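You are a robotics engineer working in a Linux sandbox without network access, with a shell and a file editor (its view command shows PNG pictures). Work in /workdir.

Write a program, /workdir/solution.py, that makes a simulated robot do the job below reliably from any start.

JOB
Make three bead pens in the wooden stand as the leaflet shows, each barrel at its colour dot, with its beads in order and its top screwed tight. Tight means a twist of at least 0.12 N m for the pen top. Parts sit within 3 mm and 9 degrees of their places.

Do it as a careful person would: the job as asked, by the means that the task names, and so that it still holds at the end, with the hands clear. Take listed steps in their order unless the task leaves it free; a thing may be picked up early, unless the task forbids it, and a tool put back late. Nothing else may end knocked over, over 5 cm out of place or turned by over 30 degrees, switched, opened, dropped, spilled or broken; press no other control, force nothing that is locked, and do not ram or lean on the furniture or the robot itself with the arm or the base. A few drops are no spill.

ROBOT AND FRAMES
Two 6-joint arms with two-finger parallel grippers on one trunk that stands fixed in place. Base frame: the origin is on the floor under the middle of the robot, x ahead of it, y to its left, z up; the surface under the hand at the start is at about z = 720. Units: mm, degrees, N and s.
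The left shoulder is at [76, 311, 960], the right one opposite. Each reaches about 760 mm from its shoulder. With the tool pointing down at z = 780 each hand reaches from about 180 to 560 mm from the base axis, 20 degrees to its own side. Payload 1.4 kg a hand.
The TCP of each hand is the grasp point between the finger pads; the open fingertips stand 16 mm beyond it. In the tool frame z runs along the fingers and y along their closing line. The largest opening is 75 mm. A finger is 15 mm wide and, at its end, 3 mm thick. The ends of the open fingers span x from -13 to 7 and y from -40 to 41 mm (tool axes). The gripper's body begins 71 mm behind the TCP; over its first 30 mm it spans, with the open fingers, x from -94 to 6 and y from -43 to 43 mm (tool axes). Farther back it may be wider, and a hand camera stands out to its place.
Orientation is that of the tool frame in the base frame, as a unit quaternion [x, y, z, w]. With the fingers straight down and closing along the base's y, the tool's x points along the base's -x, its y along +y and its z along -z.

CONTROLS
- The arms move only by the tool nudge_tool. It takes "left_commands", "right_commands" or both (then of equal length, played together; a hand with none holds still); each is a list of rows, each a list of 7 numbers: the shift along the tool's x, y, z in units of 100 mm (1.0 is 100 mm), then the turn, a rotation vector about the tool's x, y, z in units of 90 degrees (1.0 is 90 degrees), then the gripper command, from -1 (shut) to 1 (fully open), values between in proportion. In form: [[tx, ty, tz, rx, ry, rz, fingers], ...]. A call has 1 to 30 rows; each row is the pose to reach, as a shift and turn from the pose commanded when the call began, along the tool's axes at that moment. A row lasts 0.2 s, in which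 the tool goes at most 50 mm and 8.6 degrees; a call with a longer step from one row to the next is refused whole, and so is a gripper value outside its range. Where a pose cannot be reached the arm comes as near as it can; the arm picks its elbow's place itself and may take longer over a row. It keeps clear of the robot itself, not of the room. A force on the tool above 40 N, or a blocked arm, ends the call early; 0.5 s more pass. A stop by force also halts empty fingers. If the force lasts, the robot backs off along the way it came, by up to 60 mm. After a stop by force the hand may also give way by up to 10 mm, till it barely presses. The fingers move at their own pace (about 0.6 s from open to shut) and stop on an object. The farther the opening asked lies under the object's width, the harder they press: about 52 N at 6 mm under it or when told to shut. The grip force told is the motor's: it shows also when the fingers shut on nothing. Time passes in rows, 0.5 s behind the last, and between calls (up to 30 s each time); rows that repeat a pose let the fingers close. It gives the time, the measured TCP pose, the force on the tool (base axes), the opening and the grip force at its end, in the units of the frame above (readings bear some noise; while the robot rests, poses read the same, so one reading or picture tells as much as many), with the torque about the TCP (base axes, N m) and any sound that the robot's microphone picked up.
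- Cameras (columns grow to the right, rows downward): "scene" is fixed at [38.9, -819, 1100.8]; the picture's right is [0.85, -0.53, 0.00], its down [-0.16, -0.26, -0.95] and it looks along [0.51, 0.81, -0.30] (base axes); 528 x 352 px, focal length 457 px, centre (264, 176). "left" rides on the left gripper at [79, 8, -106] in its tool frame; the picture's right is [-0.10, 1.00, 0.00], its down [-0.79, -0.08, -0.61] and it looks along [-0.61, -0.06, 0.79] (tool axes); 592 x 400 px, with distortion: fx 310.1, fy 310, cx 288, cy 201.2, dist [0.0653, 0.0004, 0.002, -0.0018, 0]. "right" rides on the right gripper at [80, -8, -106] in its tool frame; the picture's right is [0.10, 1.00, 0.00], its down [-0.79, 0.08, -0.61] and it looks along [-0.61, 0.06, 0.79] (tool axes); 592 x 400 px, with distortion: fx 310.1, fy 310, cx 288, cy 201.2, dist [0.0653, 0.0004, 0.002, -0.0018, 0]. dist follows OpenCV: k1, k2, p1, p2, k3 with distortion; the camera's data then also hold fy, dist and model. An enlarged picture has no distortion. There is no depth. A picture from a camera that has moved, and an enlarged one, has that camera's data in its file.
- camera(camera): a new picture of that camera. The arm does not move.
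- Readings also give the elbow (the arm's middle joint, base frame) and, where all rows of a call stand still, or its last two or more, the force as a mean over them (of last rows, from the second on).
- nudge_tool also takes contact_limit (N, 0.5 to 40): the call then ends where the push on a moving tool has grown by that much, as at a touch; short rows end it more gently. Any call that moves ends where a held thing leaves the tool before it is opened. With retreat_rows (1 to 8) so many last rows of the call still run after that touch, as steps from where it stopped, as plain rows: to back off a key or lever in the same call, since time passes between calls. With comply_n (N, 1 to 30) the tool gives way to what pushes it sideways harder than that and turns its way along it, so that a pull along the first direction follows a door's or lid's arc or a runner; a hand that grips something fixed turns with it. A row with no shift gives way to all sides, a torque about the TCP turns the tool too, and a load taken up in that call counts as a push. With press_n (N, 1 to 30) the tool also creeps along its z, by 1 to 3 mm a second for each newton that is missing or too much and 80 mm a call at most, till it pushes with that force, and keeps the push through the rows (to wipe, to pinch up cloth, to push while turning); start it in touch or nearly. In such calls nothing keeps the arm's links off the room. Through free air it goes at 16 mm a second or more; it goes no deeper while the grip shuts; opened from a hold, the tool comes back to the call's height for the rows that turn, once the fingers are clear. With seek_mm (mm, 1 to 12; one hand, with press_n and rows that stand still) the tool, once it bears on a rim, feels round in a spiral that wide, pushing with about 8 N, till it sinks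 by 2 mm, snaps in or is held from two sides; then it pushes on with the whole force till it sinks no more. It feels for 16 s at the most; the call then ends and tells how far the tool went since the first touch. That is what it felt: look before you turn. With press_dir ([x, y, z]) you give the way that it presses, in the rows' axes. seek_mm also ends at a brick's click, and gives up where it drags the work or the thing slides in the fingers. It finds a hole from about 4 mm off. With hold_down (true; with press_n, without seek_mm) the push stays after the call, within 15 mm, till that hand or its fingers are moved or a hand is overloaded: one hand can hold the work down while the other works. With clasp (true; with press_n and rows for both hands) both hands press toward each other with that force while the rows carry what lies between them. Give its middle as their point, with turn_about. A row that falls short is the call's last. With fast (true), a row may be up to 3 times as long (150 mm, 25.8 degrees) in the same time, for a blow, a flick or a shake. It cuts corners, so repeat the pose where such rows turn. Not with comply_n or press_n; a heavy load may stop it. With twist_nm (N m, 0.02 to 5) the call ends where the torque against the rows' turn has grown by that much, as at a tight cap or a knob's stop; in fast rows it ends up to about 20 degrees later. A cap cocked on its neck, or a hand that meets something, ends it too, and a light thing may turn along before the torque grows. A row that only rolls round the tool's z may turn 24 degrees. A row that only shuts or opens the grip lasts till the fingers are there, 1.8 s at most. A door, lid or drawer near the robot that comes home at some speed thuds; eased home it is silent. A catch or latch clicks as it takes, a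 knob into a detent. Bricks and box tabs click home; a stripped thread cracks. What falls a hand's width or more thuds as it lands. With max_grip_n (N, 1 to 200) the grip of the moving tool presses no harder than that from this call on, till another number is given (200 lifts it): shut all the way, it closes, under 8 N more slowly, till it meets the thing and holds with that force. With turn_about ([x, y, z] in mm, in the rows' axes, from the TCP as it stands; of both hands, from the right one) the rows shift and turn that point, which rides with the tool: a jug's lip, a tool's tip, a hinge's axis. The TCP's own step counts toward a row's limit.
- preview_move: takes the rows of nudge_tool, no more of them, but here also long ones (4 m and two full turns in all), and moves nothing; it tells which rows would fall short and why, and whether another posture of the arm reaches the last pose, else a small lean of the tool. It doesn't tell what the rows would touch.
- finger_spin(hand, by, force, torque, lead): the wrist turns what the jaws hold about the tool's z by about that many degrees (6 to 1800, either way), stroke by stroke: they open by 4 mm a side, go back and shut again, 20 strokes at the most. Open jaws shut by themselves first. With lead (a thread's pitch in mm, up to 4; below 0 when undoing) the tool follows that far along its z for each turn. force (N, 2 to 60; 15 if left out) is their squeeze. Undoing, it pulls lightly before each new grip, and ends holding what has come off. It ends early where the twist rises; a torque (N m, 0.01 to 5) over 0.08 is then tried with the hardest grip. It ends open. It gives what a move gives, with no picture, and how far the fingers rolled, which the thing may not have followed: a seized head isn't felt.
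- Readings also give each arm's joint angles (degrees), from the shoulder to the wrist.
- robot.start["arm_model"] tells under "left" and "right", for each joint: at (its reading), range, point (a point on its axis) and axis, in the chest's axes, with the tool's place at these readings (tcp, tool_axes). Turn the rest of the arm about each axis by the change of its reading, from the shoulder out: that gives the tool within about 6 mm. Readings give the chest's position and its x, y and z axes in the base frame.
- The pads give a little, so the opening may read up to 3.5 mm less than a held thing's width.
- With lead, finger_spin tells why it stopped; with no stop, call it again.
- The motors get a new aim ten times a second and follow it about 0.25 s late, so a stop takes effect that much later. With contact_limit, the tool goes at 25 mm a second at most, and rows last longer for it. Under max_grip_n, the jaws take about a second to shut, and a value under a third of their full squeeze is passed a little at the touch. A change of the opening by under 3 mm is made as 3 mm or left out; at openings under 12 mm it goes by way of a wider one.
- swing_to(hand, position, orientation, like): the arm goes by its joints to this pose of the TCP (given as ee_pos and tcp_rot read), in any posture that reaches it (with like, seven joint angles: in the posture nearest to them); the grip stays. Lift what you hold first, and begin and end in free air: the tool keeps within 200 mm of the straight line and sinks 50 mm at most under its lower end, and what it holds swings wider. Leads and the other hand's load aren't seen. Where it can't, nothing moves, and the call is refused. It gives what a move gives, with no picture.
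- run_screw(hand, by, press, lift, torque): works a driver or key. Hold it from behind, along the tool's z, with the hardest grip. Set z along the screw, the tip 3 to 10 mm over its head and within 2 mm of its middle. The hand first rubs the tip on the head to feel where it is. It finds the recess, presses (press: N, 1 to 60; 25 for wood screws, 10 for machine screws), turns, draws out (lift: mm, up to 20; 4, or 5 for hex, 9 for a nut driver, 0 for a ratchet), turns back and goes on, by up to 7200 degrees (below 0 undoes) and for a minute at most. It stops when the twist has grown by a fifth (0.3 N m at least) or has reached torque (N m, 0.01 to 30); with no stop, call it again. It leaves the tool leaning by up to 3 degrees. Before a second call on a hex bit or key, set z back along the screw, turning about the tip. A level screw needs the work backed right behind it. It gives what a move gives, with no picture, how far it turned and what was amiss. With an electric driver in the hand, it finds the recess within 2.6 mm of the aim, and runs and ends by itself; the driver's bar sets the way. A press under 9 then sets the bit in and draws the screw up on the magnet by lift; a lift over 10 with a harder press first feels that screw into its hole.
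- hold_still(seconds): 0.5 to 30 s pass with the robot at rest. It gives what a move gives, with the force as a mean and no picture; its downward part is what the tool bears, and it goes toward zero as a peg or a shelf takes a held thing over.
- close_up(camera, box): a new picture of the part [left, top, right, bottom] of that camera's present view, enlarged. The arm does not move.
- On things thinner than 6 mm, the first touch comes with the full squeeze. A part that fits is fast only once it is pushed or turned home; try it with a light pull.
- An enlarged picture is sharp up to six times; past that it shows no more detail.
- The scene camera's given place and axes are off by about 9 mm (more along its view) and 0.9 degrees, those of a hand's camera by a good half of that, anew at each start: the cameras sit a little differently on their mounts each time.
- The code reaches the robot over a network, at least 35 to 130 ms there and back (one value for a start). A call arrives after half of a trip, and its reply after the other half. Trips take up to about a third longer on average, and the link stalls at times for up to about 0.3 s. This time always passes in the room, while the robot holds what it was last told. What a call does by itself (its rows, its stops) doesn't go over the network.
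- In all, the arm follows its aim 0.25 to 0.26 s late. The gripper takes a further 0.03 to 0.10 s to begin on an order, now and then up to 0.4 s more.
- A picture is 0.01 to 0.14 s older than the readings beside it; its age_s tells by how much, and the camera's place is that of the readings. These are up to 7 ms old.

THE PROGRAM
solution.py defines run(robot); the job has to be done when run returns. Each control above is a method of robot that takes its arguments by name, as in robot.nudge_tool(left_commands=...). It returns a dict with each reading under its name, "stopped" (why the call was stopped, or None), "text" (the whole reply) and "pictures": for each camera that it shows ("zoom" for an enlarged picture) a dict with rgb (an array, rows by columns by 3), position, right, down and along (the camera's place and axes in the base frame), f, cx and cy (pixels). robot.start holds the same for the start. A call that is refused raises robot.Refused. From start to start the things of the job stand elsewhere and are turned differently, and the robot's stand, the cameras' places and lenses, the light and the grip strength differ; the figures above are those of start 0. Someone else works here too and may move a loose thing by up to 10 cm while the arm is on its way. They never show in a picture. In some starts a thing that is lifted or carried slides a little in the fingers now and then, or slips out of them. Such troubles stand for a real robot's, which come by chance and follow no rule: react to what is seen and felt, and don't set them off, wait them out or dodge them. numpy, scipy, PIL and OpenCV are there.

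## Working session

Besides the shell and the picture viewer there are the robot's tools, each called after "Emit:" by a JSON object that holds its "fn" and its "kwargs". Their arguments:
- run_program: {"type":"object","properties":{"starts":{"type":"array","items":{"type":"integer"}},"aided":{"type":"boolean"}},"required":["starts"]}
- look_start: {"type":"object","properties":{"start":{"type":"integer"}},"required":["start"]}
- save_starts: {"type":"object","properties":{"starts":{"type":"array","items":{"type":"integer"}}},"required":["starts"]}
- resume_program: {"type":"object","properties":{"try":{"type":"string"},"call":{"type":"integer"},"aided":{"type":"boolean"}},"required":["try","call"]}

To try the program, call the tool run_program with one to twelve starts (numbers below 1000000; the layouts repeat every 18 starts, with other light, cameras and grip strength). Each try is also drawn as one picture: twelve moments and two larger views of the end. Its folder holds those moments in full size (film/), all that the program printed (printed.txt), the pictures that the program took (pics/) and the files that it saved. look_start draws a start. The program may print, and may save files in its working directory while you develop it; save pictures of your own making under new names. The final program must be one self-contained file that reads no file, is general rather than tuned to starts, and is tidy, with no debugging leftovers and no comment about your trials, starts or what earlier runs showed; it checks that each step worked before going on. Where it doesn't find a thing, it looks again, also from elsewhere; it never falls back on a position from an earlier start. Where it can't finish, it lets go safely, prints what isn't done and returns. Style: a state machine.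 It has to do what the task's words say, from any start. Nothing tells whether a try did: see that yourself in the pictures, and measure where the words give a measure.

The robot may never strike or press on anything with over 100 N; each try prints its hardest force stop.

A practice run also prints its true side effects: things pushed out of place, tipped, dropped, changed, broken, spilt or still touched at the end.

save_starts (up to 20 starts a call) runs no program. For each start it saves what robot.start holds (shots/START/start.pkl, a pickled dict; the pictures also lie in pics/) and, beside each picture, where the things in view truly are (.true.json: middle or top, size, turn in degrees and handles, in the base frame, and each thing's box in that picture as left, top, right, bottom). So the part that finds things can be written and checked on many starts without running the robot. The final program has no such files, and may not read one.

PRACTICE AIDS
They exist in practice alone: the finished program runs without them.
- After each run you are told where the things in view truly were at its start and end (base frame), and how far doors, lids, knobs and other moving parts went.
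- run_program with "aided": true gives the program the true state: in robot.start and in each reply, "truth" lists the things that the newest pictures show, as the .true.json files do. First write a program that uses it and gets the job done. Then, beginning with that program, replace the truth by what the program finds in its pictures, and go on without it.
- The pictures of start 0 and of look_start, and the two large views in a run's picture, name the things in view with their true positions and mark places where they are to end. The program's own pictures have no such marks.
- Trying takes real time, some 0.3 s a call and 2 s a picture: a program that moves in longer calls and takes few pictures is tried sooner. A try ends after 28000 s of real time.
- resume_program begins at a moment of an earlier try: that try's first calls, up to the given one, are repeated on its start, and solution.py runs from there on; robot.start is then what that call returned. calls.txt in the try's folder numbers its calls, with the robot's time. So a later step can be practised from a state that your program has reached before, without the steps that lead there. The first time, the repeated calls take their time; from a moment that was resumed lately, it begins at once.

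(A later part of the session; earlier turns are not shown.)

Emit:
{"fn": "run_program", "kwargs": {"starts": [126,127,128,129,130,131,132,133,134,135,136,137]}}

```text
start 126: the program ran to its end; ended at 3873 s after 2603 calls; force stops 0; side effects: none; picture: runs/042_start126/film.png
truly, at the start (base frame, mm): pen barrel middle [595.0, -370.0, 796.0], turned -90.0 degrees; round bead middle [465.0, 195.0, 733.0], turned -90.0 degrees; faceted bead middle [428.0, -328.0, 733.0], turned 148.0 degrees; flat bead middle [405.0, 250.0, 730.0], turned -90.0 degrees; round bead middle [540.0, 159.0, 733.0], turned -65.0 degrees; pen barrel middle [595.0, -270.0, 796.0], turned -90.0 degrees; round bead middle [375.0, -276.0, 733.0], turned -123.0 degrees; flat bead middle [427.0, 107.0, 730.0], turned 33.0 degrees; round bead middle [575.0, 245.0, 733.0], turned -4.0 degrees; faceted bead middle [488.0, 84.0, 733.0], turned -115.0 degrees; pen barrel middle [595.0, -320.0, 796.0], turned -90.0 degrees; faceted bead middle [434.0, 198.0, 733.0], turned -176.0 degrees; round bead middle [525.0, 195.0, 733.0], turned -90.0 degrees; round bead middle [442.0, -445.0, 733.0], turned -83.0 degrees; flat bead middle [473.0, 233.0, 730.0], turned 78.0 degrees; pen top middle [435.0, 0.0, 733.0], turned 177.0 degrees
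truly, at the end (base frame, mm): pen barrel middle [522.0, 20.0, 802.0], turned -88.0 degrees; round bead middle [522.0, 21.0, 823.0], turned -121.0 degrees; flat bead middle [523.0, 22.0, 848.0], turned -131.0 degrees; round bead middle [524.0, 21.0, 859.0], turned -97.0 degrees; pen barrel middle [522.0, -51.0, 802.0], turned -57.0 degrees; flat bead middle [524.0, -52.0, 834.0], turned -10.0 degrees; round bead middle [525.0, -52.0, 845.0], turned -92.0 degrees; faceted bead middle [525.0, -52.0, 859.0], turned 180.0 degrees; pen barrel middle [519.0, -121.0, 802.0], turned -60.0 degrees; faceted bead middle [519.0, -121.0, 823.0], turned -148.0 degrees; round bead middle [519.0, -121.0, 837.0], turned -122.0 degrees; round bead middle [519.0, -121.0, 851.0], turned -32.0 degrees; flat bead middle [519.0, -121.0, 862.0], turned 103.0 degrees; pen top middle [519.0, -121.0, 872.0], turned -160.0 degrees; pen top middle [526.0, -52.0, 874.0], turned 167.0 degrees; pen top middle [525.0, 22.0, 872.0], turned -38.0 degrees
Trouble: the white part is not where it was
Trouble: the black part does not go on the purple pen
Trouble: the top part does not go on the teal pen
Trouble: the rod of the teal pen is not to be seen
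Trouble: no teal part is to be found
Trouble: no teal part is to be found
Trouble: no teal part is to be found
Trouble: the rod of the purple pen is not to be seen
Trouble: the rod of the purple pen is not to be seen
Trouble: the right hand has no room to turn
Trouble: the fingers did not stay on the top of the purple pen
Trouble: the top of the purple pen does not get tight
Not done: the teal pen.

start 127: the program ran to its end; ended at 3950 s after 2526 calls; force stops 0; side effects: none; picture: runs/042_start127/film.png
truly, at the start (base frame, mm): pen barrel middle [495.0, -370.0, 796.0], turned -90.0 degrees; round bead middle [365.0, 195.0, 733.0], turned -90.0 degrees; faceted bead middle [312.0, -264.0, 733.0], turned 11.0 degrees; flat bead middle [294.0, 342.0, 730.0], turned 135.0 degrees; round bead middle [443.0, 118.0, 733.0], turned -49.0 degrees; pen barrel middle [495.0, -270.0, 796.0], turned -90.0 degrees; round bead middle [320.0, -189.0, 733.0], turned 26.0 degrees; flat bead middle [330.0, 131.0, 730.0], turned 151.0 degrees; round bead middle [400.0, 314.0, 733.0], turned 110.0 degrees; faceted bead middle [365.0, 140.0, 733.0], turned -90.0 degrees; pen barrel middle [495.0, -320.0, 796.0], turned -90.0 degrees; faceted bead middle [310.0, 234.0, 733.0], turned -10.0 degrees; round bead middle [466.0, 232.0, 733.0], turned -177.0 degrees; round bead middle [265.0, -397.0, 733.0], turned -123.0 degrees; flat bead middle [365.0, 250.0, 730.0], turned -90.0 degrees; pen top middle [324.0, -15.0, 733.0], turned 77.0 degrees
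truly, at the end (base frame, mm): pen barrel middle [414.0, 22.0, 802.0], turned -68.0 degrees; round bead middle [414.0, 22.0, 823.0], turned -95.0 degrees; faceted bead middle [413.0, 22.0, 837.0], turned 49.0 degrees; flat bead middle [413.0, 22.0, 848.0], turned 74.0 degrees; round bead middle [413.0, 22.0, 859.0], turned -34.0 degrees; pen barrel middle [325.0, -49.0, 733.0], turned -175.0 degrees; round bead middle [323.0, -28.0, 733.0], turned -162.0 degrees; flat bead middle [322.0, -15.0, 734.0], turned 6.0 degrees; round bead middle [321.0, -4.0, 734.0], turned -179.0 degrees; faceted bead middle [319.0, 10.0, 734.0], turned -174.0 degrees; pen barrel middle [414.0, -118.0, 802.0], turned -59.0 degrees; faceted bead middle [413.0, -118.0, 823.0], turned -67.0 degrees; round bead middle [412.0, -118.0, 837.0], turned 129.0 degrees; round bead middle [412.0, -118.0, 851.0], turned -25.0 degrees; flat bead middle [412.0, -118.0, 862.0], turned -120.0 degrees; pen top middle [413.0, 22.0, 872.0], turned 105.0 degrees
Trouble: the white part is not where it was
Trouble: the top part does not go on the teal pen
Trouble: the rod of the teal pen is not to be seen
Trouble: the top part slipped out
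Trouble: the teal part is not where it was
Trouble: the teal part is not where it was
Trouble: the teal part is not where it was
Trouble: no teal part is to be found
Trouble: no teal part is to be found
Trouble: the rod of the purple pen is not to be seen
Trouble: the rod of the purple pen is not to be seen
Trouble: the top of the pink pen does not get tight
Not done: the teal pen.

start 128: the program ran to its end; ended at 3794 s after 2394 calls; force stops 0; side effects: none; picture: runs/042_start128/film.png
truly, at the start (base frame, mm): pen barrel middle [495.0, -370.0, 796.0], turned -90.0 degrees; round bead middle [365.0, 195.0, 733.0], turned -90.0 degrees; faceted bead middle [239.0, -282.0, 728.0], turned -1.0 degrees; flat bead middle [307.0, 313.0, 730.0], turned 136.0 degrees; round bead middle [479.0, 130.0, 733.0], turned 74.0 degrees; pen barrel middle [495.0, -270.0, 796.0], turned -90.0 degrees; round bead middle [289.0, -215.0, 733.0], turned -54.0 degrees; flat bead middle [314.0, 98.0, 730.0], turned -4.0 degrees; round bead middle [465.0, 306.0, 733.0], turned 20.0 degrees; faceted bead middle [365.0, 140.0, 733.0], turned -90.0 degrees; pen barrel middle [495.0, -320.0, 796.0], turned -90.0 degrees; faceted bead middle [305.0, 195.0, 733.0], turned -90.0 degrees; round bead middle [403.0, 173.0, 733.0], turned -68.0 degrees; flat bead middle [342.0, 272.0, 730.0], turned -172.0 degrees; pen top middle [248.0, 78.0, 726.0], turned -85.0 degrees; pen top middle [301.0, -23.0, 733.0], turned 83.0 degrees
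truly, at the end (base frame, mm): pen barrel middle [415.0, 16.0, 802.0], turned -78.0 degrees; round bead middle [291.0, 95.0, 734.0], turned 165.0 degrees; faceted bead middle [414.0, 15.0, 837.0], turned 20.0 degrees; flat bead middle [414.0, 14.0, 848.0], turned 62.0 degrees; round bead middle [414.0, 14.0, 859.0], turned -37.0 degrees; pen barrel middle [278.0, 53.0, 733.0], turned -19.0 degrees; round bead middle [284.0, 73.0, 733.0], turned 153.0 degrees; flat bead middle [288.0, 85.0, 734.0], turned 168.0 degrees; round bead middle [415.0, 15.0, 823.0], turned -51.0 degrees; faceted bead middle [295.0, 109.0, 734.0], turned -15.0 degrees; pen barrel middle [418.0, -121.0, 802.0], turned -56.0 degrees; faceted bead middle [419.0, -120.0, 823.0], turned -109.0 degrees; round bead middle [420.0, -120.0, 837.0], turned -76.0 degrees; round bead middle [420.0, -120.0, 851.0], turned -53.0 degrees; flat bead middle [421.0, -120.0, 862.0], turned 157.0 degrees; pen top middle [248.0, 78.0, 726.0], turned -85.0 degrees
Trouble: the rod of the teal pen is not to be seen
Trouble: the top part does not go on the teal pen
Trouble: no teal part is to be found
Trouble: no teal part is to be found
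Trouble: no teal part is to be found
Trouble: the top part did not come between the fingers
Trouble: the fingers did not close on the top part
Trouble: the fingers did not close on the top part
Trouble: the fingers did not close on the top part
Trouble: the fingers did not close on the top part
Trouble: the top part did not come between the fingers
Trouble: the top part did not come between the fingers
Trouble: the top part did not come between the fingers
Trouble: the fingers did not close on the top part
Not done: the teal pen.
Not done: the purple pen.

start 129: the program ran to its end; ended at 1823 s after 1173 calls; force stops 0; side effects: none; picture: runs/042_start129/film.png
truly, at the start (base frame, mm): pen barrel middle [445.0, -370.0, 796.0], turned -90.0 degrees; round bead middle [317.0, 183.0, 733.0], turned -102.0 degrees; flat bead middle [276.0, 286.0, 730.0], turned -169.0 degrees; round bead middle [427.0, 129.0, 733.0], turned 169.0 degrees; pen barrel middle [445.0, -270.0, 796.0], turned -90.0 degrees; flat bead middle [255.0, 140.0, 730.0], turned -90.0 degrees; round bead middle [416.0, 282.0, 733.0], turned 57.0 degrees; faceted bead middle [345.0, 99.0, 733.0], turned -44.0 degrees; pen barrel middle [445.0, -320.0, 796.0], turned -90.0 degrees; faceted bead middle [255.0, 195.0, 733.0], turned -90.0 degrees; round bead middle [410.0, 217.0, 733.0], turned -24.0 degrees; flat bead middle [315.0, 250.0, 730.0], turned -90.0 degrees; pen top middle [275.0, 39.0, 733.0], turned 169.0 degrees; pen top middle [293.0, -171.0, 733.0], turned 78.0 degrees; pen stand middle [365.0, -50.0, 746.0], turned -90.0 degrees; project board middle [345.0, -50.0, 738.0], turned -90.0 degrees
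truly, at the end (base frame, mm): pen barrel middle [446.0, -370.0, 796.0], turned -90.0 degrees; round bead middle [363.0, -52.0, 845.0], turned -125.0 degrees; round bead middle [361.0, 22.0, 859.0], turned 136.0 degrees; pen barrel middle [365.0, -51.0, 802.0], turned -10.0 degrees; round bead middle [364.0, -51.0, 823.0], turned 104.0 degrees; flat bead middle [364.0, -52.0, 834.0], turned -110.0 degrees; round bead middle [363.0, 21.0, 823.0], turned 5.0 degrees; faceted bead middle [363.0, -52.0, 859.0], turned -37.0 degrees; pen barrel middle [364.0, 21.0, 802.0], turned -79.0 degrees; faceted bead middle [256.0, 195.0, 733.0], turned -90.0 degrees; round bead middle [411.0, 217.0, 733.0], turned -25.0 degrees; flat bead middle [316.0, 250.0, 730.0], turned -90.0 degrees; pen top middle [363.0, -52.0, 872.0], turned 63.0 degrees; pen top middle [360.0, 22.0, 872.0], turned -23.0 degrees; yellow t-shirt middle [390.0, 540.0, 752.0], its own corners (two of the hem, then the upper outer ends) [[394.0, 461.0, 721.0], [391.0, 533.0, 721.0], [494.0, 579.0, 721.0], [315.0, 479.0, 721.0]], the middle of its top edge [415.0, 634.0, 722.0], 21% lying open; project board middle [346.0, -50.0, 738.0], turned -90.0 degrees
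Trouble: the purple barrel is not where it was
Trouble: the purple barrel is not to be found
Trouble: the purple barrel is not to be found
Trouble: the purple barrel is not to be found
Trouble: the purple barrel is not to be found
Trouble: the purple barrel is not to be found
Trouble: the purple barrel is not to be found
Trouble: the purple barrel is not to be found
Trouble: the purple barrel is not to be found
Trouble: the purple barrel is not to be found
Trouble: the right hand has no room to turn
Not done: the purple pen.

start 130: the program ran to its end; ended at 3316 s after 1928 calls; force stops 0; side effects: bp bead pink0 is still touched; picture: runs/042_start130/film.png
truly, at the start (base frame, mm): pen barrel middle [495.0, -270.0, 796.0], turned -90.0 degrees; round bead middle [365.0, 295.0, 733.0], turned -90.0 degrees; faceted bead middle [301.0, -159.0, 733.0], turned 72.0 degrees; flat bead middle [306.0, 377.0, 730.0], turned 151.0 degrees; round bead middle [422.0, 253.0, 733.0], turned 38.0 degrees; pen barrel middle [495.0, -170.0, 796.0], turned -90.0 degrees; round bead middle [308.0, -89.0, 733.0], turned 139.0 degrees; flat bead middle [305.0, 240.0, 730.0], turned -90.0 degrees; round bead middle [400.0, 428.0, 733.0], turned 85.0 degrees; faceted bead middle [360.0, 256.0, 733.0], turned 6.0 degrees; pen barrel middle [495.0, -220.0, 796.0], turned -90.0 degrees; faceted bead middle [325.0, 302.0, 733.0], turned 54.0 degrees; round bead middle [438.0, 313.0, 733.0], turned -139.0 degrees; flat bead middle [354.0, 401.0, 730.0], turned -49.0 degrees; pen top middle [266.0, 175.0, 733.0], turned 145.0 degrees; pen top middle [240.0, 53.0, 727.0], turned 126.0 degrees
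truly, at the end (base frame, mm): pen barrel middle [418.0, 122.0, 802.0], turned -57.0 degrees; round bead middle [56.0, -120.0, 147.0], turned 32.0 degrees; faceted bead middle [419.0, 123.0, 837.0], turned 104.0 degrees; flat bead middle [419.0, 123.0, 848.0], turned 83.0 degrees; round bead middle [420.0, 124.0, 859.0], turned 24.0 degrees; pen barrel middle [365.0, 111.0, 733.0], turned 153.0 degrees; round bead middle [354.0, 80.0, 733.0], turned 159.0 degrees; flat bead middle [349.0, 68.0, 734.0], turned -23.0 degrees; round bead middle [419.0, 122.0, 823.0], turned 25.0 degrees; faceted bead middle [480.0, 45.0, 733.0], turned -5.0 degrees; pen barrel middle [415.0, -19.0, 802.0], turned -67.0 degrees; faceted bead middle [415.0, -19.0, 823.0], turned -58.0 degrees; round bead middle [415.0, -19.0, 837.0], turned 121.0 degrees; round bead middle [415.0, -19.0, 851.0], turned 31.0 degrees; flat bead middle [414.0, -19.0, 862.0], turned -169.0 degrees; pen top middle [354.0, -14.0, 732.0], turned 135.0 degrees
Trouble: the white part does not go on the teal pen
Trouble: the top part does not go on the teal pen
Trouble: the rod of the teal pen is not to be seen
Trouble: the rod of the teal pen is not to be seen
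Trouble: no white part is to be found
Not done: the teal pen.

start 131: the program ran to its end; ended at 2113 s after 1364 calls; force stops 0; side effects: none; picture: runs/042_start131/film.png
truly, at the start (base frame, mm): pen barrel middle [495.0, -320.0, 796.0], turned -90.0 degrees; round bead middle [395.0, 225.0, 733.0], turned -137.0 degrees; faceted bead middle [300.0, -260.0, 733.0], turned -90.0 degrees; flat bead middle [309.0, 336.0, 730.0], turned -150.0 degrees; round bead middle [476.0, 155.0, 733.0], turned 60.0 degrees; pen barrel middle [495.0, -220.0, 796.0], turned -90.0 degrees; round bead middle [340.0, -229.0, 733.0], turned -105.0 degrees; flat bead middle [321.0, 197.0, 730.0], turned 115.0 degrees; round bead middle [455.0, 331.0, 733.0], turned 25.0 degrees; faceted bead middle [379.0, 163.0, 733.0], turned 18.0 degrees; pen barrel middle [495.0, -270.0, 796.0], turned -90.0 degrees; faceted bead middle [331.0, 266.0, 733.0], turned -50.0 degrees; round bead middle [455.0, 237.0, 733.0], turned -38.0 degrees; round bead middle [284.0, -296.0, 733.0], turned 145.0 degrees; flat bead middle [355.0, 319.0, 730.0], turned -136.0 degrees; pen top middle [247.0, 125.0, 727.0], turned -19.0 degrees
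truly, at the end (base frame, mm): round bead middle [412.0, 70.0, 823.0], turned -177.0 degrees; flat bead middle [411.0, 69.0, 848.0], turned 156.0 degrees; round bead middle [410.0, 70.0, 859.0], turned 33.0 degrees; flat bead middle [412.0, 1.0, 834.0], turned 82.0 degrees; round bead middle [411.0, 1.0, 845.0], turned -30.0 degrees; faceted bead middle [411.0, 1.0, 859.0], turned 18.0 degrees; faceted bead middle [413.0, -69.0, 823.0], turned -38.0 degrees; round bead middle [413.0, -69.0, 837.0], turned -74.0 degrees; round bead middle [413.0, -69.0, 851.0], turned 155.0 degrees; flat bead middle [412.0, -69.0, 862.0], turned -58.0 degrees; pen top middle [412.0, -69.0, 872.0], turned 67.0 degrees; pen top middle [410.0, 2.0, 872.0], turned -26.0 degrees; yellow t-shirt middle [440.0, 590.0, 752.0], its own corners (two of the hem, then the upper outer ends) [[444.0, 511.0, 721.0], [441.0, 583.0, 721.0], [544.0, 629.0, 721.0], [365.0, 529.0, 721.0]], the middle of its top edge [465.0, 684.0, 722.0], 21% lying open

start 132: the program ran to its end; ended at 2369 s after 1500 calls; force stops 0; side effects: none; picture: runs/042_start132/film.png
truly, at the start (base frame, mm): pen barrel middle [495.0, -270.0, 796.0], turned -90.0 degrees; round bead middle [383.0, 286.0, 733.0], turned 46.0 degrees; faceted bead middle [267.0, -226.0, 733.0], turned -25.0 degrees; flat bead middle [323.0, 376.0, 730.0], turned -17.0 degrees; round bead middle [473.0, 266.0, 733.0], turned 143.0 degrees; round bead middle [271.0, -93.0, 733.0], turned -89.0 degrees; flat bead middle [298.0, 197.0, 730.0], turned 26.0 degrees; round bead middle [439.0, 423.0, 733.0], turned 9.0 degrees; faceted bead middle [365.0, 198.0, 733.0], turned 22.0 degrees; pen barrel middle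 [495.0, -220.0, 796.0], turned -90.0 degrees; faceted bead middle [293.0, 312.0, 733.0], turned -6.0 degrees; round bead middle [418.0, 331.0, 733.0], turned -4.0 degrees; flat bead middle [366.0, 369.0, 730.0], turned -76.0 degrees; pen top middle [325.0, 120.0, 733.0], turned 163.0 degrees; pen top middle [321.0, 92.0, 733.0], turned 27.0 degrees; pen top middle [338.0, 5.0, 733.0], turned 38.0 degrees
truly, at the end (base frame, mm): round bead middle [413.0, 122.0, 823.0], turned 13.0 degrees; flat bead middle [411.0, 122.0, 848.0], turned -71.0 degrees; round bead middle [411.0, 122.0, 859.0], turned 97.0 degrees; pen barrel middle [413.0, 52.0, 802.0], turned -66.0 degrees; flat bead middle [412.0, 52.0, 834.0], turned 5.0 degrees; round bead middle [411.0, 52.0, 845.0], turned -57.0 degrees; faceted bead middle [411.0, 52.0, 859.0], turned -67.0 degrees; pen barrel middle [414.0, -17.0, 802.0], turned -58.0 degrees; faceted bead middle [414.0, -17.0, 823.0], turned -47.0 degrees; round bead middle [414.0, -16.0, 837.0], turned -83.0 degrees; round bead middle [413.0, -16.0, 851.0], turned 50.0 degrees; flat bead middle [413.0, -15.0, 862.0], turned -139.0 degrees; pen top middle [410.0, 53.0, 872.0], turned 63.0 degrees; pen top middle [413.0, -15.0, 872.0], turned -113.0 degrees; pen top middle [410.0, 123.0, 872.0], turned -123.0 degrees; yellow t-shirt middle [440.0, 640.0, 752.0], its own corners (two of the hem, then the upper outer ends) [[444.0, 561.0, 721.0], [441.0, 633.0, 721.0], [543.0, 679.0, 721.0], [364.0, 579.0, 721.0]], the middle of its top edge [465.0, 734.0, 722.0], 21% lying open

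start 133: the program ran to its end; ended at 2330 s after 1553 calls; force stops 0; side effects: none; picture: runs/042_start133/film.png
truly, at the start (base frame, mm): pen barrel middle [495.0, -320.0, 796.0], turned -90.0 degrees; round bead middle [365.0, 245.0, 733.0], turned -90.0 degrees; faceted bead middle [260.0, -293.0, 733.0], turned 19.0 degrees; flat bead middle [328.0, 272.0, 730.0], turned -65.0 degrees; round bead middle [454.0, 184.0, 733.0], turned -109.0 degrees; pen barrel middle [495.0, -220.0, 796.0], turned -90.0 degrees; round bead middle [245.0, -203.0, 727.0], turned -180.0 degrees; flat bead middle [318.0, 162.0, 730.0], turned -91.0 degrees; round bead middle [393.0, 299.0, 733.0], turned 89.0 degrees; faceted bead middle [365.0, 190.0, 733.0], turned -90.0 degrees; pen barrel middle [495.0, -270.0, 796.0], turned -90.0 degrees; faceted bead middle [323.0, 206.0, 733.0], turned 144.0 degrees; round bead middle [472.0, 242.0, 733.0], turned -148.0 degrees; flat bead middle [351.0, 364.0, 730.0], turned 82.0 degrees; pen top middle [267.0, 91.0, 733.0], turned 60.0 degrees; pen top middle [258.0, 23.0, 733.0], turned -48.0 degrees
truly, at the end (base frame, mm): pen barrel middle [413.0, 71.0, 802.0], turned -61.0 degrees; round bead middle [411.0, -1.0, 845.0], turned -115.0 degrees; faceted bead middle [412.0, 72.0, 837.0], turned 40.0 degrees; flat bead middle [412.0, -1.0, 834.0], turned -123.0 degrees; round bead middle [411.0, 72.0, 859.0], turned 128.0 degrees; pen barrel middle [413.0, -1.0, 802.0], turned -34.0 degrees; flat bead middle [412.0, 72.0, 848.0], turned -118.0 degrees; round bead middle [413.0, 71.0, 823.0], turned 31.0 degrees; faceted bead middle [411.0, -2.0, 859.0], turned -169.0 degrees; pen barrel middle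 [414.0, -70.0, 802.0], turned -60.0 degrees; faceted bead middle [413.0, -70.0, 823.0], turned 137.0 degrees; round bead middle [413.0, -70.0, 837.0], turned 163.0 degrees; round bead middle [413.0, -70.0, 851.0], turned 153.0 degrees; flat bead middle [413.0, -70.0, 862.0], turned 19.0 degrees; pen top middle [412.0, -70.0, 872.0], turned -75.0 degrees; pen top middle [410.0, 72.0, 872.0], turned 173.0 degrees
Trouble: the black part does not go on the purple pen
Trouble: the black part does not go on the purple pen
Trouble: the black part does not go on the purple pen

start 134: the program ran to its end; ended at 2137 s after 1370 calls; force stops 0; side effects: none; picture: runs/042_start134/film.png
truly, at the start (base frame, mm): pen barrel middle [495.0, -220.0, 796.0], turned -90.0 degrees; round bead middle [347.0, 334.0, 733.0], turned 28.0 degrees; faceted bead middle [308.0, -121.0, 733.0], turned 8.0 degrees; flat bead middle [322.0, 379.0, 730.0], turned -71.0 degrees; round bead middle [412.0, 230.0, 733.0], turned -56.0 degrees; pen barrel middle [495.0, -120.0, 796.0], turned -90.0 degrees; round bead middle [268.0, -42.0, 733.0], turned 8.0 degrees; flat bead middle [320.0, 258.0, 730.0], turned 152.0 degrees; round bead middle [419.0, 460.0, 733.0], turned 91.0 degrees; faceted bead middle [364.0, 257.0, 733.0], turned -17.0 degrees; pen barrel middle [495.0, -170.0, 796.0], turned -90.0 degrees; faceted bead middle [305.0, 345.0, 733.0], turned -90.0 degrees; round bead middle [453.0, 323.0, 733.0], turned 158.0 degrees; round bead middle [285.0, -210.0, 733.0], turned -30.0 degrees; flat bead middle [388.0, 372.0, 730.0], turned 76.0 degrees; pen top middle [296.0, 191.0, 733.0], turned 48.0 degrees
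truly, at the end (base frame, mm): round bead middle [412.0, 101.0, 845.0], turned -51.0 degrees; flat bead middle [411.0, 172.0, 848.0], turned -148.0 degrees; round bead middle [410.0, 172.0, 859.0], turned -11.0 degrees; flat bead middle [413.0, 101.0, 834.0], turned 105.0 degrees; round bead middle [412.0, 171.0, 823.0], turned 20.0 degrees; faceted bead middle [412.0, 101.0, 859.0], turned -82.0 degrees; pen barrel middle [415.0, 33.0, 802.0], turned -57.0 degrees; faceted bead middle [414.0, 34.0, 823.0], turned -131.0 degrees; round bead middle [414.0, 35.0, 837.0], turned 112.0 degrees; round bead middle [414.0, 35.0, 851.0], turned -9.0 degrees; flat bead middle [414.0, 35.0, 862.0], turned 54.0 degrees; pen top middle [412.0, 101.0, 872.0], turned -79.0 degrees; pen top middle [414.0, 36.0, 872.0], turned 100.0 degrees; yellow t-shirt middle [440.0, 690.0, 752.0], its own corners (two of the hem, then the upper outer ends) [[444.0, 611.0, 721.0], [441.0, 683.0, 721.0], [543.0, 729.0, 721.0], [364.0, 629.0, 721.0]], the middle of its top edge [465.0, 784.0, 722.0], 21% lying open; pen stand middle [416.0, 100.0, 746.0], turned -90.0 degrees; project board middle [396.0, 100.0, 738.0], turned -90.0 degrees
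Trouble: the left arm did not get through
Trouble: the top part does not come over the rod of the purple pen

start 135: the program ran to its end; ended at 4157 s after 2792 calls; force stops 0; side effects: none; picture: runs/042_start135/film.png
truly, at the start (base frame, mm): pen barrel middle [595.0, -220.0, 796.0], turned -90.0 degrees; round bead middle [481.0, 344.0, 733.0], turned 167.0 degrees; faceted bead middle [426.0, -168.0, 733.0], turned 86.0 degrees; flat bead middle [411.0, 491.0, 730.0], turned -27.0 degrees; round bead middle [498.0, 242.0, 733.0], turned 30.0 degrees; pen barrel middle [595.0, -120.0, 796.0], turned -90.0 degrees; round bead middle [356.0, -65.0, 733.0], turned -65.0 degrees; flat bead middle [395.0, 304.0, 730.0], turned 134.0 degrees; round bead middle [498.0, 387.0, 733.0], turned -31.0 degrees; faceted bead middle [454.0, 302.0, 733.0], turned 103.0 degrees; pen barrel middle [595.0, -170.0, 796.0], turned -90.0 degrees; faceted bead middle [436.0, 351.0, 733.0], turned -176.0 degrees; round bead middle [564.0, 362.0, 733.0], turned -157.0 degrees; round bead middle [438.0, -265.0, 733.0], turned 70.0 degrees; flat bead middle [480.0, 424.0, 730.0], turned -81.0 degrees; pen top middle [346.0, 147.0, 726.0], turned -80.0 degrees
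truly, at the end (base frame, mm): round bead middle [406.0, 129.0, 734.0], turned 39.0 degrees; faceted bead middle [520.0, 173.0, 837.0], turned 82.0 degrees; flat bead middle [399.0, 138.0, 734.0], turned -141.0 degrees; round bead middle [521.0, 173.0, 859.0], turned -22.0 degrees; pen barrel middle [376.0, 167.0, 732.0], turned -141.0 degrees; flat bead middle [520.0, 173.0, 848.0], turned 99.0 degrees; round bead middle [519.0, 173.0, 823.0], turned -90.0 degrees; faceted bead middle [415.0, 118.0, 734.0], turned 40.0 degrees; faceted bead middle [459.0, 57.0, 734.0], turned -12.0 degrees; pen top middle [521.0, 173.0, 872.0], turned -37.0 degrees; yellow t-shirt middle [540.0, 690.0, 752.0], its own corners (two of the hem, then the upper outer ends) [[544.0, 611.0, 721.0], [541.0, 683.0, 721.0], [643.0, 729.0, 721.0], [464.0, 629.0, 721.0]], the middle of its top edge [565.0, 784.0, 722.0], 21% lying open
Trouble: the top part does not go on the teal pen
Trouble: the rod of the teal pen is not to be seen
Trouble: no teal part is to be found
Trouble: the teal part is not where it was
Trouble: the teal part is not where it was
Trouble: the teal part is not where it was
Trouble: the teal part is not where it was
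Trouble: the teal part is not where it was
Trouble: the teal part is not where it was
Trouble: the top part does not come over the rod of the purple pen
Trouble: no black part is to be found
Trouble: the fingers did not close on the black part
Trouble: the black part did not come between the fingers
Trouble: no black part is to be found
Not done: the teal pen.
Not done: the purple pen.

start 136: the program ran to its end; ended at 2236 s after 1526 calls; force stops 0; side effects: none; picture: runs/042_start136/film.png
truly, at the start (base frame, mm): pen barrel middle [595.0, -220.0, 796.0], turned -90.0 degrees; round bead middle [465.0, 345.0, 733.0], turned -90.0 degrees; faceted bead middle [368.0, -154.0, 733.0], turned 180.0 degrees; flat bead middle [425.0, 400.0, 730.0], turned -179.0 degrees; round bead middle [552.0, 258.0, 733.0], turned -172.0 degrees; pen barrel middle [595.0, -120.0, 796.0], turned -90.0 degrees; round bead middle [371.0, -118.0, 733.0], turned 126.0 degrees; flat bead middle [405.0, 290.0, 730.0], turned -90.0 degrees; round bead middle [574.0, 425.0, 733.0], turned -170.0 degrees; faceted bead middle [465.0, 290.0, 733.0], turned -90.0 degrees; pen barrel middle [595.0, -170.0, 796.0], turned -90.0 degrees; faceted bead middle [415.0, 352.0, 733.0], turned -96.0 degrees; round bead middle [580.0, 306.0, 733.0], turned -137.0 degrees; round bead middle [447.0, -266.0, 733.0], turned 25.0 degrees; flat bead middle [500.0, 455.0, 730.0], turned 146.0 degrees; pen top middle [393.0, 193.0, 733.0], turned 28.0 degrees
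truly, at the end (base frame, mm): pen barrel middle [514.0, 170.0, 802.0], turned -71.0 degrees; round bead middle [513.0, 170.0, 823.0], turned -122.0 degrees; faceted bead middle [512.0, 170.0, 837.0], turned -173.0 degrees; flat bead middle [513.0, 100.0, 834.0], turned 122.0 degrees; round bead middle [511.0, 170.0, 859.0], turned 165.0 degrees; pen barrel middle [514.0, 101.0, 802.0], turned -89.0 degrees; round bead middle [514.0, 100.0, 823.0], turned 148.0 degrees; flat bead middle [512.0, 170.0, 848.0], turned -112.0 degrees; round bead middle [513.0, 100.0, 845.0], turned 140.0 degrees; faceted bead middle [513.0, 100.0, 859.0], turned -82.0 degrees; pen barrel middle [514.0, 30.0, 802.0], turned -65.0 degrees; faceted bead middle [513.0, 30.0, 823.0], turned -129.0 degrees; round bead middle [512.0, 30.0, 837.0], turned -178.0 degrees; round bead middle [512.0, 30.0, 851.0], turned 69.0 degrees; flat bead middle [511.0, 29.0, 862.0], turned 135.0 degrees; pen top middle [512.0, 100.0, 872.0], turned -79.0 degrees
Trouble: the pink part is not where it was

start 137: the program ran to its end; ended at 3757 s after 2405 calls; force stops 0; side effects: none; picture: runs/042_start137/film.png
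truly, at the start (base frame, mm): pen barrel middle [445.0, -270.0, 796.0], turned -90.0 degrees; round bead middle [315.0, 295.0, 733.0], turned -90.0 degrees; faceted bead middle [197.0, -189.0, 728.0], turned 0.0 degrees; flat bead middle [266.0, 373.0, 730.0], turned -164.0 degrees; round bead middle [403.0, 202.0, 733.0], turned -23.0 degrees; pen barrel middle [445.0, -170.0, 796.0], turned -90.0 degrees; round bead middle [237.0, -127.0, 733.0], turned 160.0 degrees; flat bead middle [277.0, 187.0, 730.0], turned -111.0 degrees; round bead middle [420.0, 403.0, 733.0], turned -167.0 degrees; faceted bead middle [320.0, 216.0, 733.0], turned 96.0 degrees; pen barrel middle [445.0, -220.0, 796.0], turned -90.0 degrees; faceted bead middle [255.0, 295.0, 733.0], turned -90.0 degrees; round bead middle [408.0, 286.0, 733.0], turned -91.0 degrees; flat bead middle [315.0, 427.0, 730.0], turned 165.0 degrees; pen top middle [289.0, 127.0, 733.0], turned -52.0 degrees; pen top middle [227.0, 108.0, 733.0], turned -103.0 degrees
truly, at the end (base frame, mm): pen barrel middle [362.0, 120.0, 802.0], turned -79.0 degrees; round bead middle [362.0, 120.0, 823.0], turned -129.0 degrees; faceted bead middle [360.0, 119.0, 837.0], turned 110.0 degrees; flat bead middle [360.0, 119.0, 848.0], turned 95.0 degrees; round bead middle [360.0, 119.0, 859.0], turned -73.0 degrees; pen barrel middle [366.0, 52.0, 802.0], turned -74.0 degrees; flat bead middle [366.0, 53.0, 834.0], turned -148.0 degrees; round bead middle [367.0, 53.0, 845.0], turned -59.0 degrees; faceted bead middle [367.0, 53.0, 859.0], turned -178.0 degrees; pen barrel middle [365.0, -20.0, 802.0], turned -59.0 degrees; faceted bead middle [365.0, -21.0, 823.0], turned -103.0 degrees; round bead middle [365.0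, -21.0, 837.0], turned -151.0 degrees; round bead middle [365.0, -21.0, 851.0], turned -62.0 degrees; flat bead middle [365.0, -22.0, 862.0], turned 33.0 degrees; pen top middle [368.0, 53.0, 872.0], turned -105.0 degrees; pen top middle [365.0, -21.0, 872.0], turned -49.0 degrees
Trouble: the white part slipped out
Trouble: the rod of the teal pen is not to be seen
Trouble: the top part does not come over the rod of the teal pen
Trouble: the top part does not come over the rod of the teal pen
Trouble: the top part does not go on the teal pen
Trouble: the rod of the teal pen is not to be seen
Trouble: the top part does not go on the teal pen
```

```bash
cd /workdir; for r in 126 127 128 129 130 131 132 133 134 135 136 137; do echo == $r; grep -B2 "  pull" runs/042_start$r/dbg.txt | grep -v "bead below\|  rod \|^--" | cut -c1-150; done; grep -h "holder\|  side" runs/042_*/dbg.txt | cut -c1-150
```

```text
== 126
 927   measure [-0.8 -3.4  1.3] hold [-0.3  0.2 -0.3] tip [ 0.2 -2.  -3.1] rel [ 0.1 -0.4 -3.8] res [-0.3]
 930   pull 1.79 [-0.1 -0. ]
1771   measure [-0.3 -2.3  2.6] hold [-0.1  0.3  0.1] tip [14.   1.2 -0.8] rel [ 4.7  1.1 -3.8] res [-0.7]
1774   pull 8.57 [-1.2  7.1]
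== 127
 839   measure [0.2 0.1 0.5] hold [ 0.2 -0.1  0.4] tip [ 4.2  1.2 -3.3] rel [-0.6  0.7 -3.2] res []
 842   pull 4.17 [-1.   1.9]
1956   measure [ 0.5 -1.8  3.7] hold [-0.6  0.1  0.3] tip [11.6  3.9  0.1] rel [ 3.8  0.8 -3.6] res [-0.1]
1959   pull 8.04 [-1.   6.7]
== 128
 973   measure [-0.1  0.2 -0.3] hold [ 0.3 -0.1 -0.2] tip [ 3.4  1.2 -1.6] rel [ 0.9  0.2 -4.3] res [0.2]
 976   pull 2.12 [-0.1  0.1]
== 129
 748   measure [-0.1  0.3 -0.4] hold [-0.   0.   0.4] tip [ 0.7 -2.1 -2. ] rel [-0.1 -0.2 -3.9] res [-0.4]
 751   pull 9.59 [-0.1  8.1]
== 130
 817   measure [ 0.1 -0.5  0.5] hold [-0.5 -0.1  0.2] tip [ 2.5  2.  -3. ] rel [ 0.4  0.4 -4.2] res [0.2]
 820   pull 1.82 [-0.1  0.1]
== 131
 825   measure [ 0.1 -1.2  1.3] hold [-1.1 -0.   1.2] tip [-3.  -1.6 -1.6] rel [-0.7 -1.3 -4.2] res [-0.2]
 828   pull 9.06 [-0.5  6.6]
== 132
 877   measure [ 0.4  1.9 -0.2] hold [ 0.4  0.  -0.7] tip [ 0.4  2.2 -3.7] rel [-0.1  0.8 -4.1] res [-0.2]
 880   pull 3.20 [0.2 3.5]
== 133
 983   measure [ 0.2 -0.2  1. ] hold [ 0.4  0.1 -0.9] tip [ 0.5 -5.3 -2.2] rel [-1.  -1.5 -3.9] res [0.4]
 986   pull 4.38 [0.1 4. ]
== 134
 782   measure [ 0.4 -1.1  1.3] hold [-0.9 -0.1  1. ] tip [-0.7  1.9 -2.5] rel [ 0.1  0.1 -4.2] res [0.]
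 785   pull 7.01 [-0.4  6.5]
== 135
 852   measure [-0.2  0.8  0.6] hold [-0.3 -0.4  0.4] tip [-1.5 -0.4 -1.5] rel [ 0.5 -0.4 -4. ] res [-0.2]
 855   pull 4.52 [0.3 1.8]
== 136
 871   measure [0.5 0.4 2. ] hold [ 1.  -0.1 -1.3] tip [-1.9  1.  -0.5] rel [-0.2  0.4 -4. ] res [-0.3]
 874   pull 9.79 [0.2 8.9]
== 137
1587   measure [0.1 1.1 0.3] hold [0.  0.3 0.2] tip [ 2.3 -2.5 -1.1] rel [-1.7 -2.6 -0.4] res [0.1]
1590   pull 15.82 [0.1 0.1]
1698   measure [-0.2  0.7 -0.3] hold [ 0.6  0.3 -0.9] tip [ 3.  -1.8 -1.9] rel [ 1.  -1.  -3.7] res [-0.1]
1701   pull 12.38 [0. 0.]
1766   measure [ 0.  -0.6 -0.6] hold [-0.2 -0.2 -0.2] tip [ 2.6 -1.5 -1.2] rel [ 0.5 -0.4 -4.2] res [-0.1]
1769   pull 13.67 [ 1.3 11.7]
1788   side 0.77 [-3.4  0.8] 0.96 [-2.6  2.2]
1792 holder shift [ 0.7  1.5 -0.3] own [ 0.2  1.5 -0.4] False [-1.9  1.2  5.1] 9.00 52.00 [ 1.8  0.2 -0.5]
1957   side 0.82 [0.7 0.8] 0.95 [-0.7 -0.8]
1973 holder shift [-2.4 -1.4 -1.2] own [ 0.  -1.6 -0.4] False [-0.5  0.4 -2.3] 9.10 51.90 [ 1.4 -4.3 -0.1]
2082   side 0.80 [4.5 0.3] 0.89 [ 2.9 -2. ]
2088 holder shift [ 1.5 -0.1 -2.3] own [ 0.9 -0.1 -2.5] True [-0.2 -0.6 -0.5] 9.10 52.00 [-1.9  1.4 -0.4]
2337   side 0.91 [-2.1  1.4] 0.96 [-0.4 -0.3]
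2343 holder shift [ 0.9 -2.6 -0. ] own [ 0.  -2.6 -0.3] True [-0.  -1.  -0.2] 9.30 51.70 [-2.9  2.6  1.7]
2524   side 0.84 [ 4.  -1.2] 0.98 [ 4.2 -1.9]
2528 holder shift [-0.1 -1.   0.5] own [-0.2 -1.   0.5] True [ 0.1 -0.4  0.5] 9.10 52.10 [-0.6 -0.3  0. ]
1973   side 0.82 [ 2. -1.] 0.31 [14.  -0.9]
1977 holder shift [-11.9   2.6   1.5] own [-1.9  3.1  5. ] True [-0.3 -0.7 -0.3] 9.30 55.80 [-0.9 -1.9 -0.4]
2272   side 0.72 [-0.4 -1.3] 0.90 [-3.4 -1.9]
2278 holder shift [-3.3  0.3  0.9] own [-0.6  0.2  1.8] True [-0.  -0.4 -0.6] 9.30 55.80 [-0.5  1.7  0.3]
2355   side 0.86 [-0.9 -2.2] 0.99 [-2.5 -3.3]
2364 holder shift [-2.  -1.4 -0.3] own [-0.2 -1.5  0.3] True [ 0.2  0.4 -1. ] 9.00 56.60 [ 0.5 -1.  -0.5]
2236   side 0.83 [-3.3  3.6] 0.85 [ 2.2 -0.8]
2240 holder shift [ 5.7  1.4 -4.4] own [ 1.6  1.4 -5.6] True [ 0.2 -0.2  0.5] 9.20 56.40 [-0.1  0.8  0. ]
 765   side 0.78 [ 3.7 -4.4] 0.95 [ 3.7 -2.2]
 772 holder shift [-0.2  0.   2.1] own [-0.7 -0.   2. ] True [0.2 0.5 0.3] 9.20 58.60 [0. 2. 0.]
 975   side 0.65 [-3.4  0.9] 0.97 [-2.  -1.2]
 981 holder shift [ 1.4 -0.8 -0.7] own [ 0.3 -0.7 -1. ] True [ 0.5  0.2 -1.2] 9.20 58.80 [ 0.  -0.4 -0.3]
1031   side 0.66 [-2.2  0.9] 0.68 [-0.6 -0.8]
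1035 holder shift [ 1.6 -0.3 -0.6] own [ 0.3 -0.2 -1.1] True [ 0.4 -0.7  1. ] 9.10 58.80 [-0.6  0.5  0.5]
1607   side 0.73 [ 4.8 -2.1] 0.77 [-1.3 -0.4]
1617 holder shift [5.8 1.  3.1] own [-0.3  0.7  0.7] True [-0.4  1.  -0.6] 9.20 57.30 [ 0.1  1.1 -0.6]
1748   side 0.79 [-3.4 -3. ] 0.87 [ 1.  -3.2]
1760 holder shift [ 4.9  0.1 -2. ] own [ 1.   0.3 -3.2] True [-0.4 -0.6 -0.4] 9.00 56.30 [ 0.1 -0.6  0.7]
 884   side 0.79 [3.5 0.4] 1.00 [ 1.4 -0. ]
 890 holder shift [1.4 2.5 1.6] own [-0.4  2.4  0.9] True [0.1 0.1 0.1] 9.20 58.80 [-0.3  1.4  0. ]
1032   side 0.77 [ 3.2 -0.1] 0.67 [ 1.8 -0.8]
1036 holder shift [0.9 1.3 0.5] own [-0.1  1.3  0.2] True [-0.   0.4 -0.8] 9.20 58.90 [-0.5  0.1 -0.2]
1193   side 0.75 [2.2 2.8] 0.82 [ 0.3 -0.5]
1201 holder shift [ 2.1 -0.4 -2.6] own [ 0.9 -0.5 -2.9] True [ 0.5 -0.   0.2] 9.20 59.30 [ 0.9  1.4 -0.2]
 946   side 0.70 [0.5 1. ] 1.00 [ 1.1 -2.4]
 951 holder shift [ 0.7 -0.4 -2.3] own [ 0.7 -0.4 -2.2] True [ 0.9 -0.2  0.2] 9.00 55.70 [ 0.8  1.  -0.1]
1124   side 0.88 [-1.8  3.6] 0.82 [-0.2  0.2]
1128 holder shift [ 2.7  2.  -4.3] own [ 1.6  2.1 -4.7] True [-0.9 -1.3 -0.6] 9.30 55.50 [-0.1 -0.3 -0.7]
1352   side 0.82 [-1.6  1.6] 0.85 [-1.3 -0.8]
1357 holder shift [-0.3  0.5 -1.2] own [ 0.3  0.5 -1.1] True [1.1 0.1 0.5] 9.30 54.80 [ 0.9 -0.6 -0.7]
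1039   side 0.77 [-2.  -0.3] 1.00 [-1.3 -2.4]
1043 holder shift [ 0.8 -1.2 -0.8] own [ 0.2 -1.2 -1. ] True [ 2.8 -0.5  0.1] 9.00 51.00 [2.3 0.8 0.3]
1197   side 0.87 [-2.9  4.5] 0.97 [ 2.2 -1.6]
1206 holder shift [ 4.4 -3.3 -4.8] own [ 1.5 -3.  -5.7] True [ 0.1  0.4 -0.5] 9.00 51.00 [-1.1  0.5  0.5]
1403   side 0.86 [-4.2  4.1] 0.86 [-0.8  0.9]
1408 holder shift [ 3.7 -0.2 -3.2] own [ 1.3 -0.  -4. ] True [-0.2 -0.  -1.1] 9.00 51.50 [-0.9  1.2 -0.2]
 882   side 0.76 [4.1 0.1] 0.83 [ 1.3 -2.6]
 892 holder shift [ 1.7  3.5 -0.5] own [ 0.2  3.4 -1. ] True [-0.3 -0.6 -0.7] 9.00 57.50 [-0.3  0.   0.3]
1054   side 0.75 [ 4.6 -1.3] None None
1061 holder shift [-0.   3.3 -0.1] own [-0.   3.3 -0.1] True [0.4 0.1 0.5] 9.00 58.00 [-1.7 -0.7  0.7]
1233   side 0.79 [ 4.  -1.3] 0.62 [-2.3 -0.4]
1237 holder shift [ 6.9 -2.9  0.2] own [ 0.5 -2.9 -1.7] True [ 0.7 -0.  -0.4] 9.00 58.20 [-1.5 -0.7  0.9]
2622   side 0.85 [ 5.2 -0.5] 0.86 [-2.2 -1.2]
2626 holder shift [ 6.   4.8 -1. ] own [ 0.7  4.5 -2.8] True [ 0.1  0.1 -0.4] 9.00 52.10 [-2.6 -4.1  1.8]
 942   side 0.81 [ 1.6 -1.9] 0.94 [-1.1  0. ]
 953 holder shift [2.6 1.  0.7] own [-0.   0.9 -0. ] True [-0.5 -0.4 -1.4] 9.00 52.70 [0.2 0.7 1.1]
1114   side 0.75 [ 4.4 -0.8] 0.74 [ 1.1 -2.2]
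1121 holder shift [2.7 2.9 1.4] own [-0.3  2.7  0.4] True [ 0.1 -0.2 -0.4] 9.00 53.30 [-0.9 -1.4  0.2]
1337   side 0.84 [ 7.  -0.7] 0.95 [ 1.9 -1.2]
1342 holder shift [5.  0.8 0.6] own [ 0.2  0.6 -0.8] True [ 0.2 -0.   0.9] 9.00 53.20 [-1.5 -0.8  0.3]
1826   side 0.76 [1.6 0.2] 1.00 [ 1.9 -1.1]
1831 holder shift [ 0.3 -1.7  0.3] own [-0.2 -1.7  0.1] True [ 2.1 -0.4 -0.9] 9.30 53.40 [-0.1  0.4 -1.1]
1988   side 0.82 [1.4 0.2] 0.69 [0.8 0.5]
1992 holder shift [ 1.2 -2.7 -1.1] own [ 0.6 -2.7 -1.3] True [-0.9  1.5 -0.8] 9.30 53.00 [ 0.2 -1.5  0.2]
2183   side 0.79 [-1.3 -1.6] 1.00 [-1.2 -0.3]
2186 holder shift [ 0.2  0.7 -0.6] own [ 0.2  0.7 -0.5] True [ 0.6 -0.2  0.3] 9.30 53.50 [-0.2 -0.4 -0.2]
```

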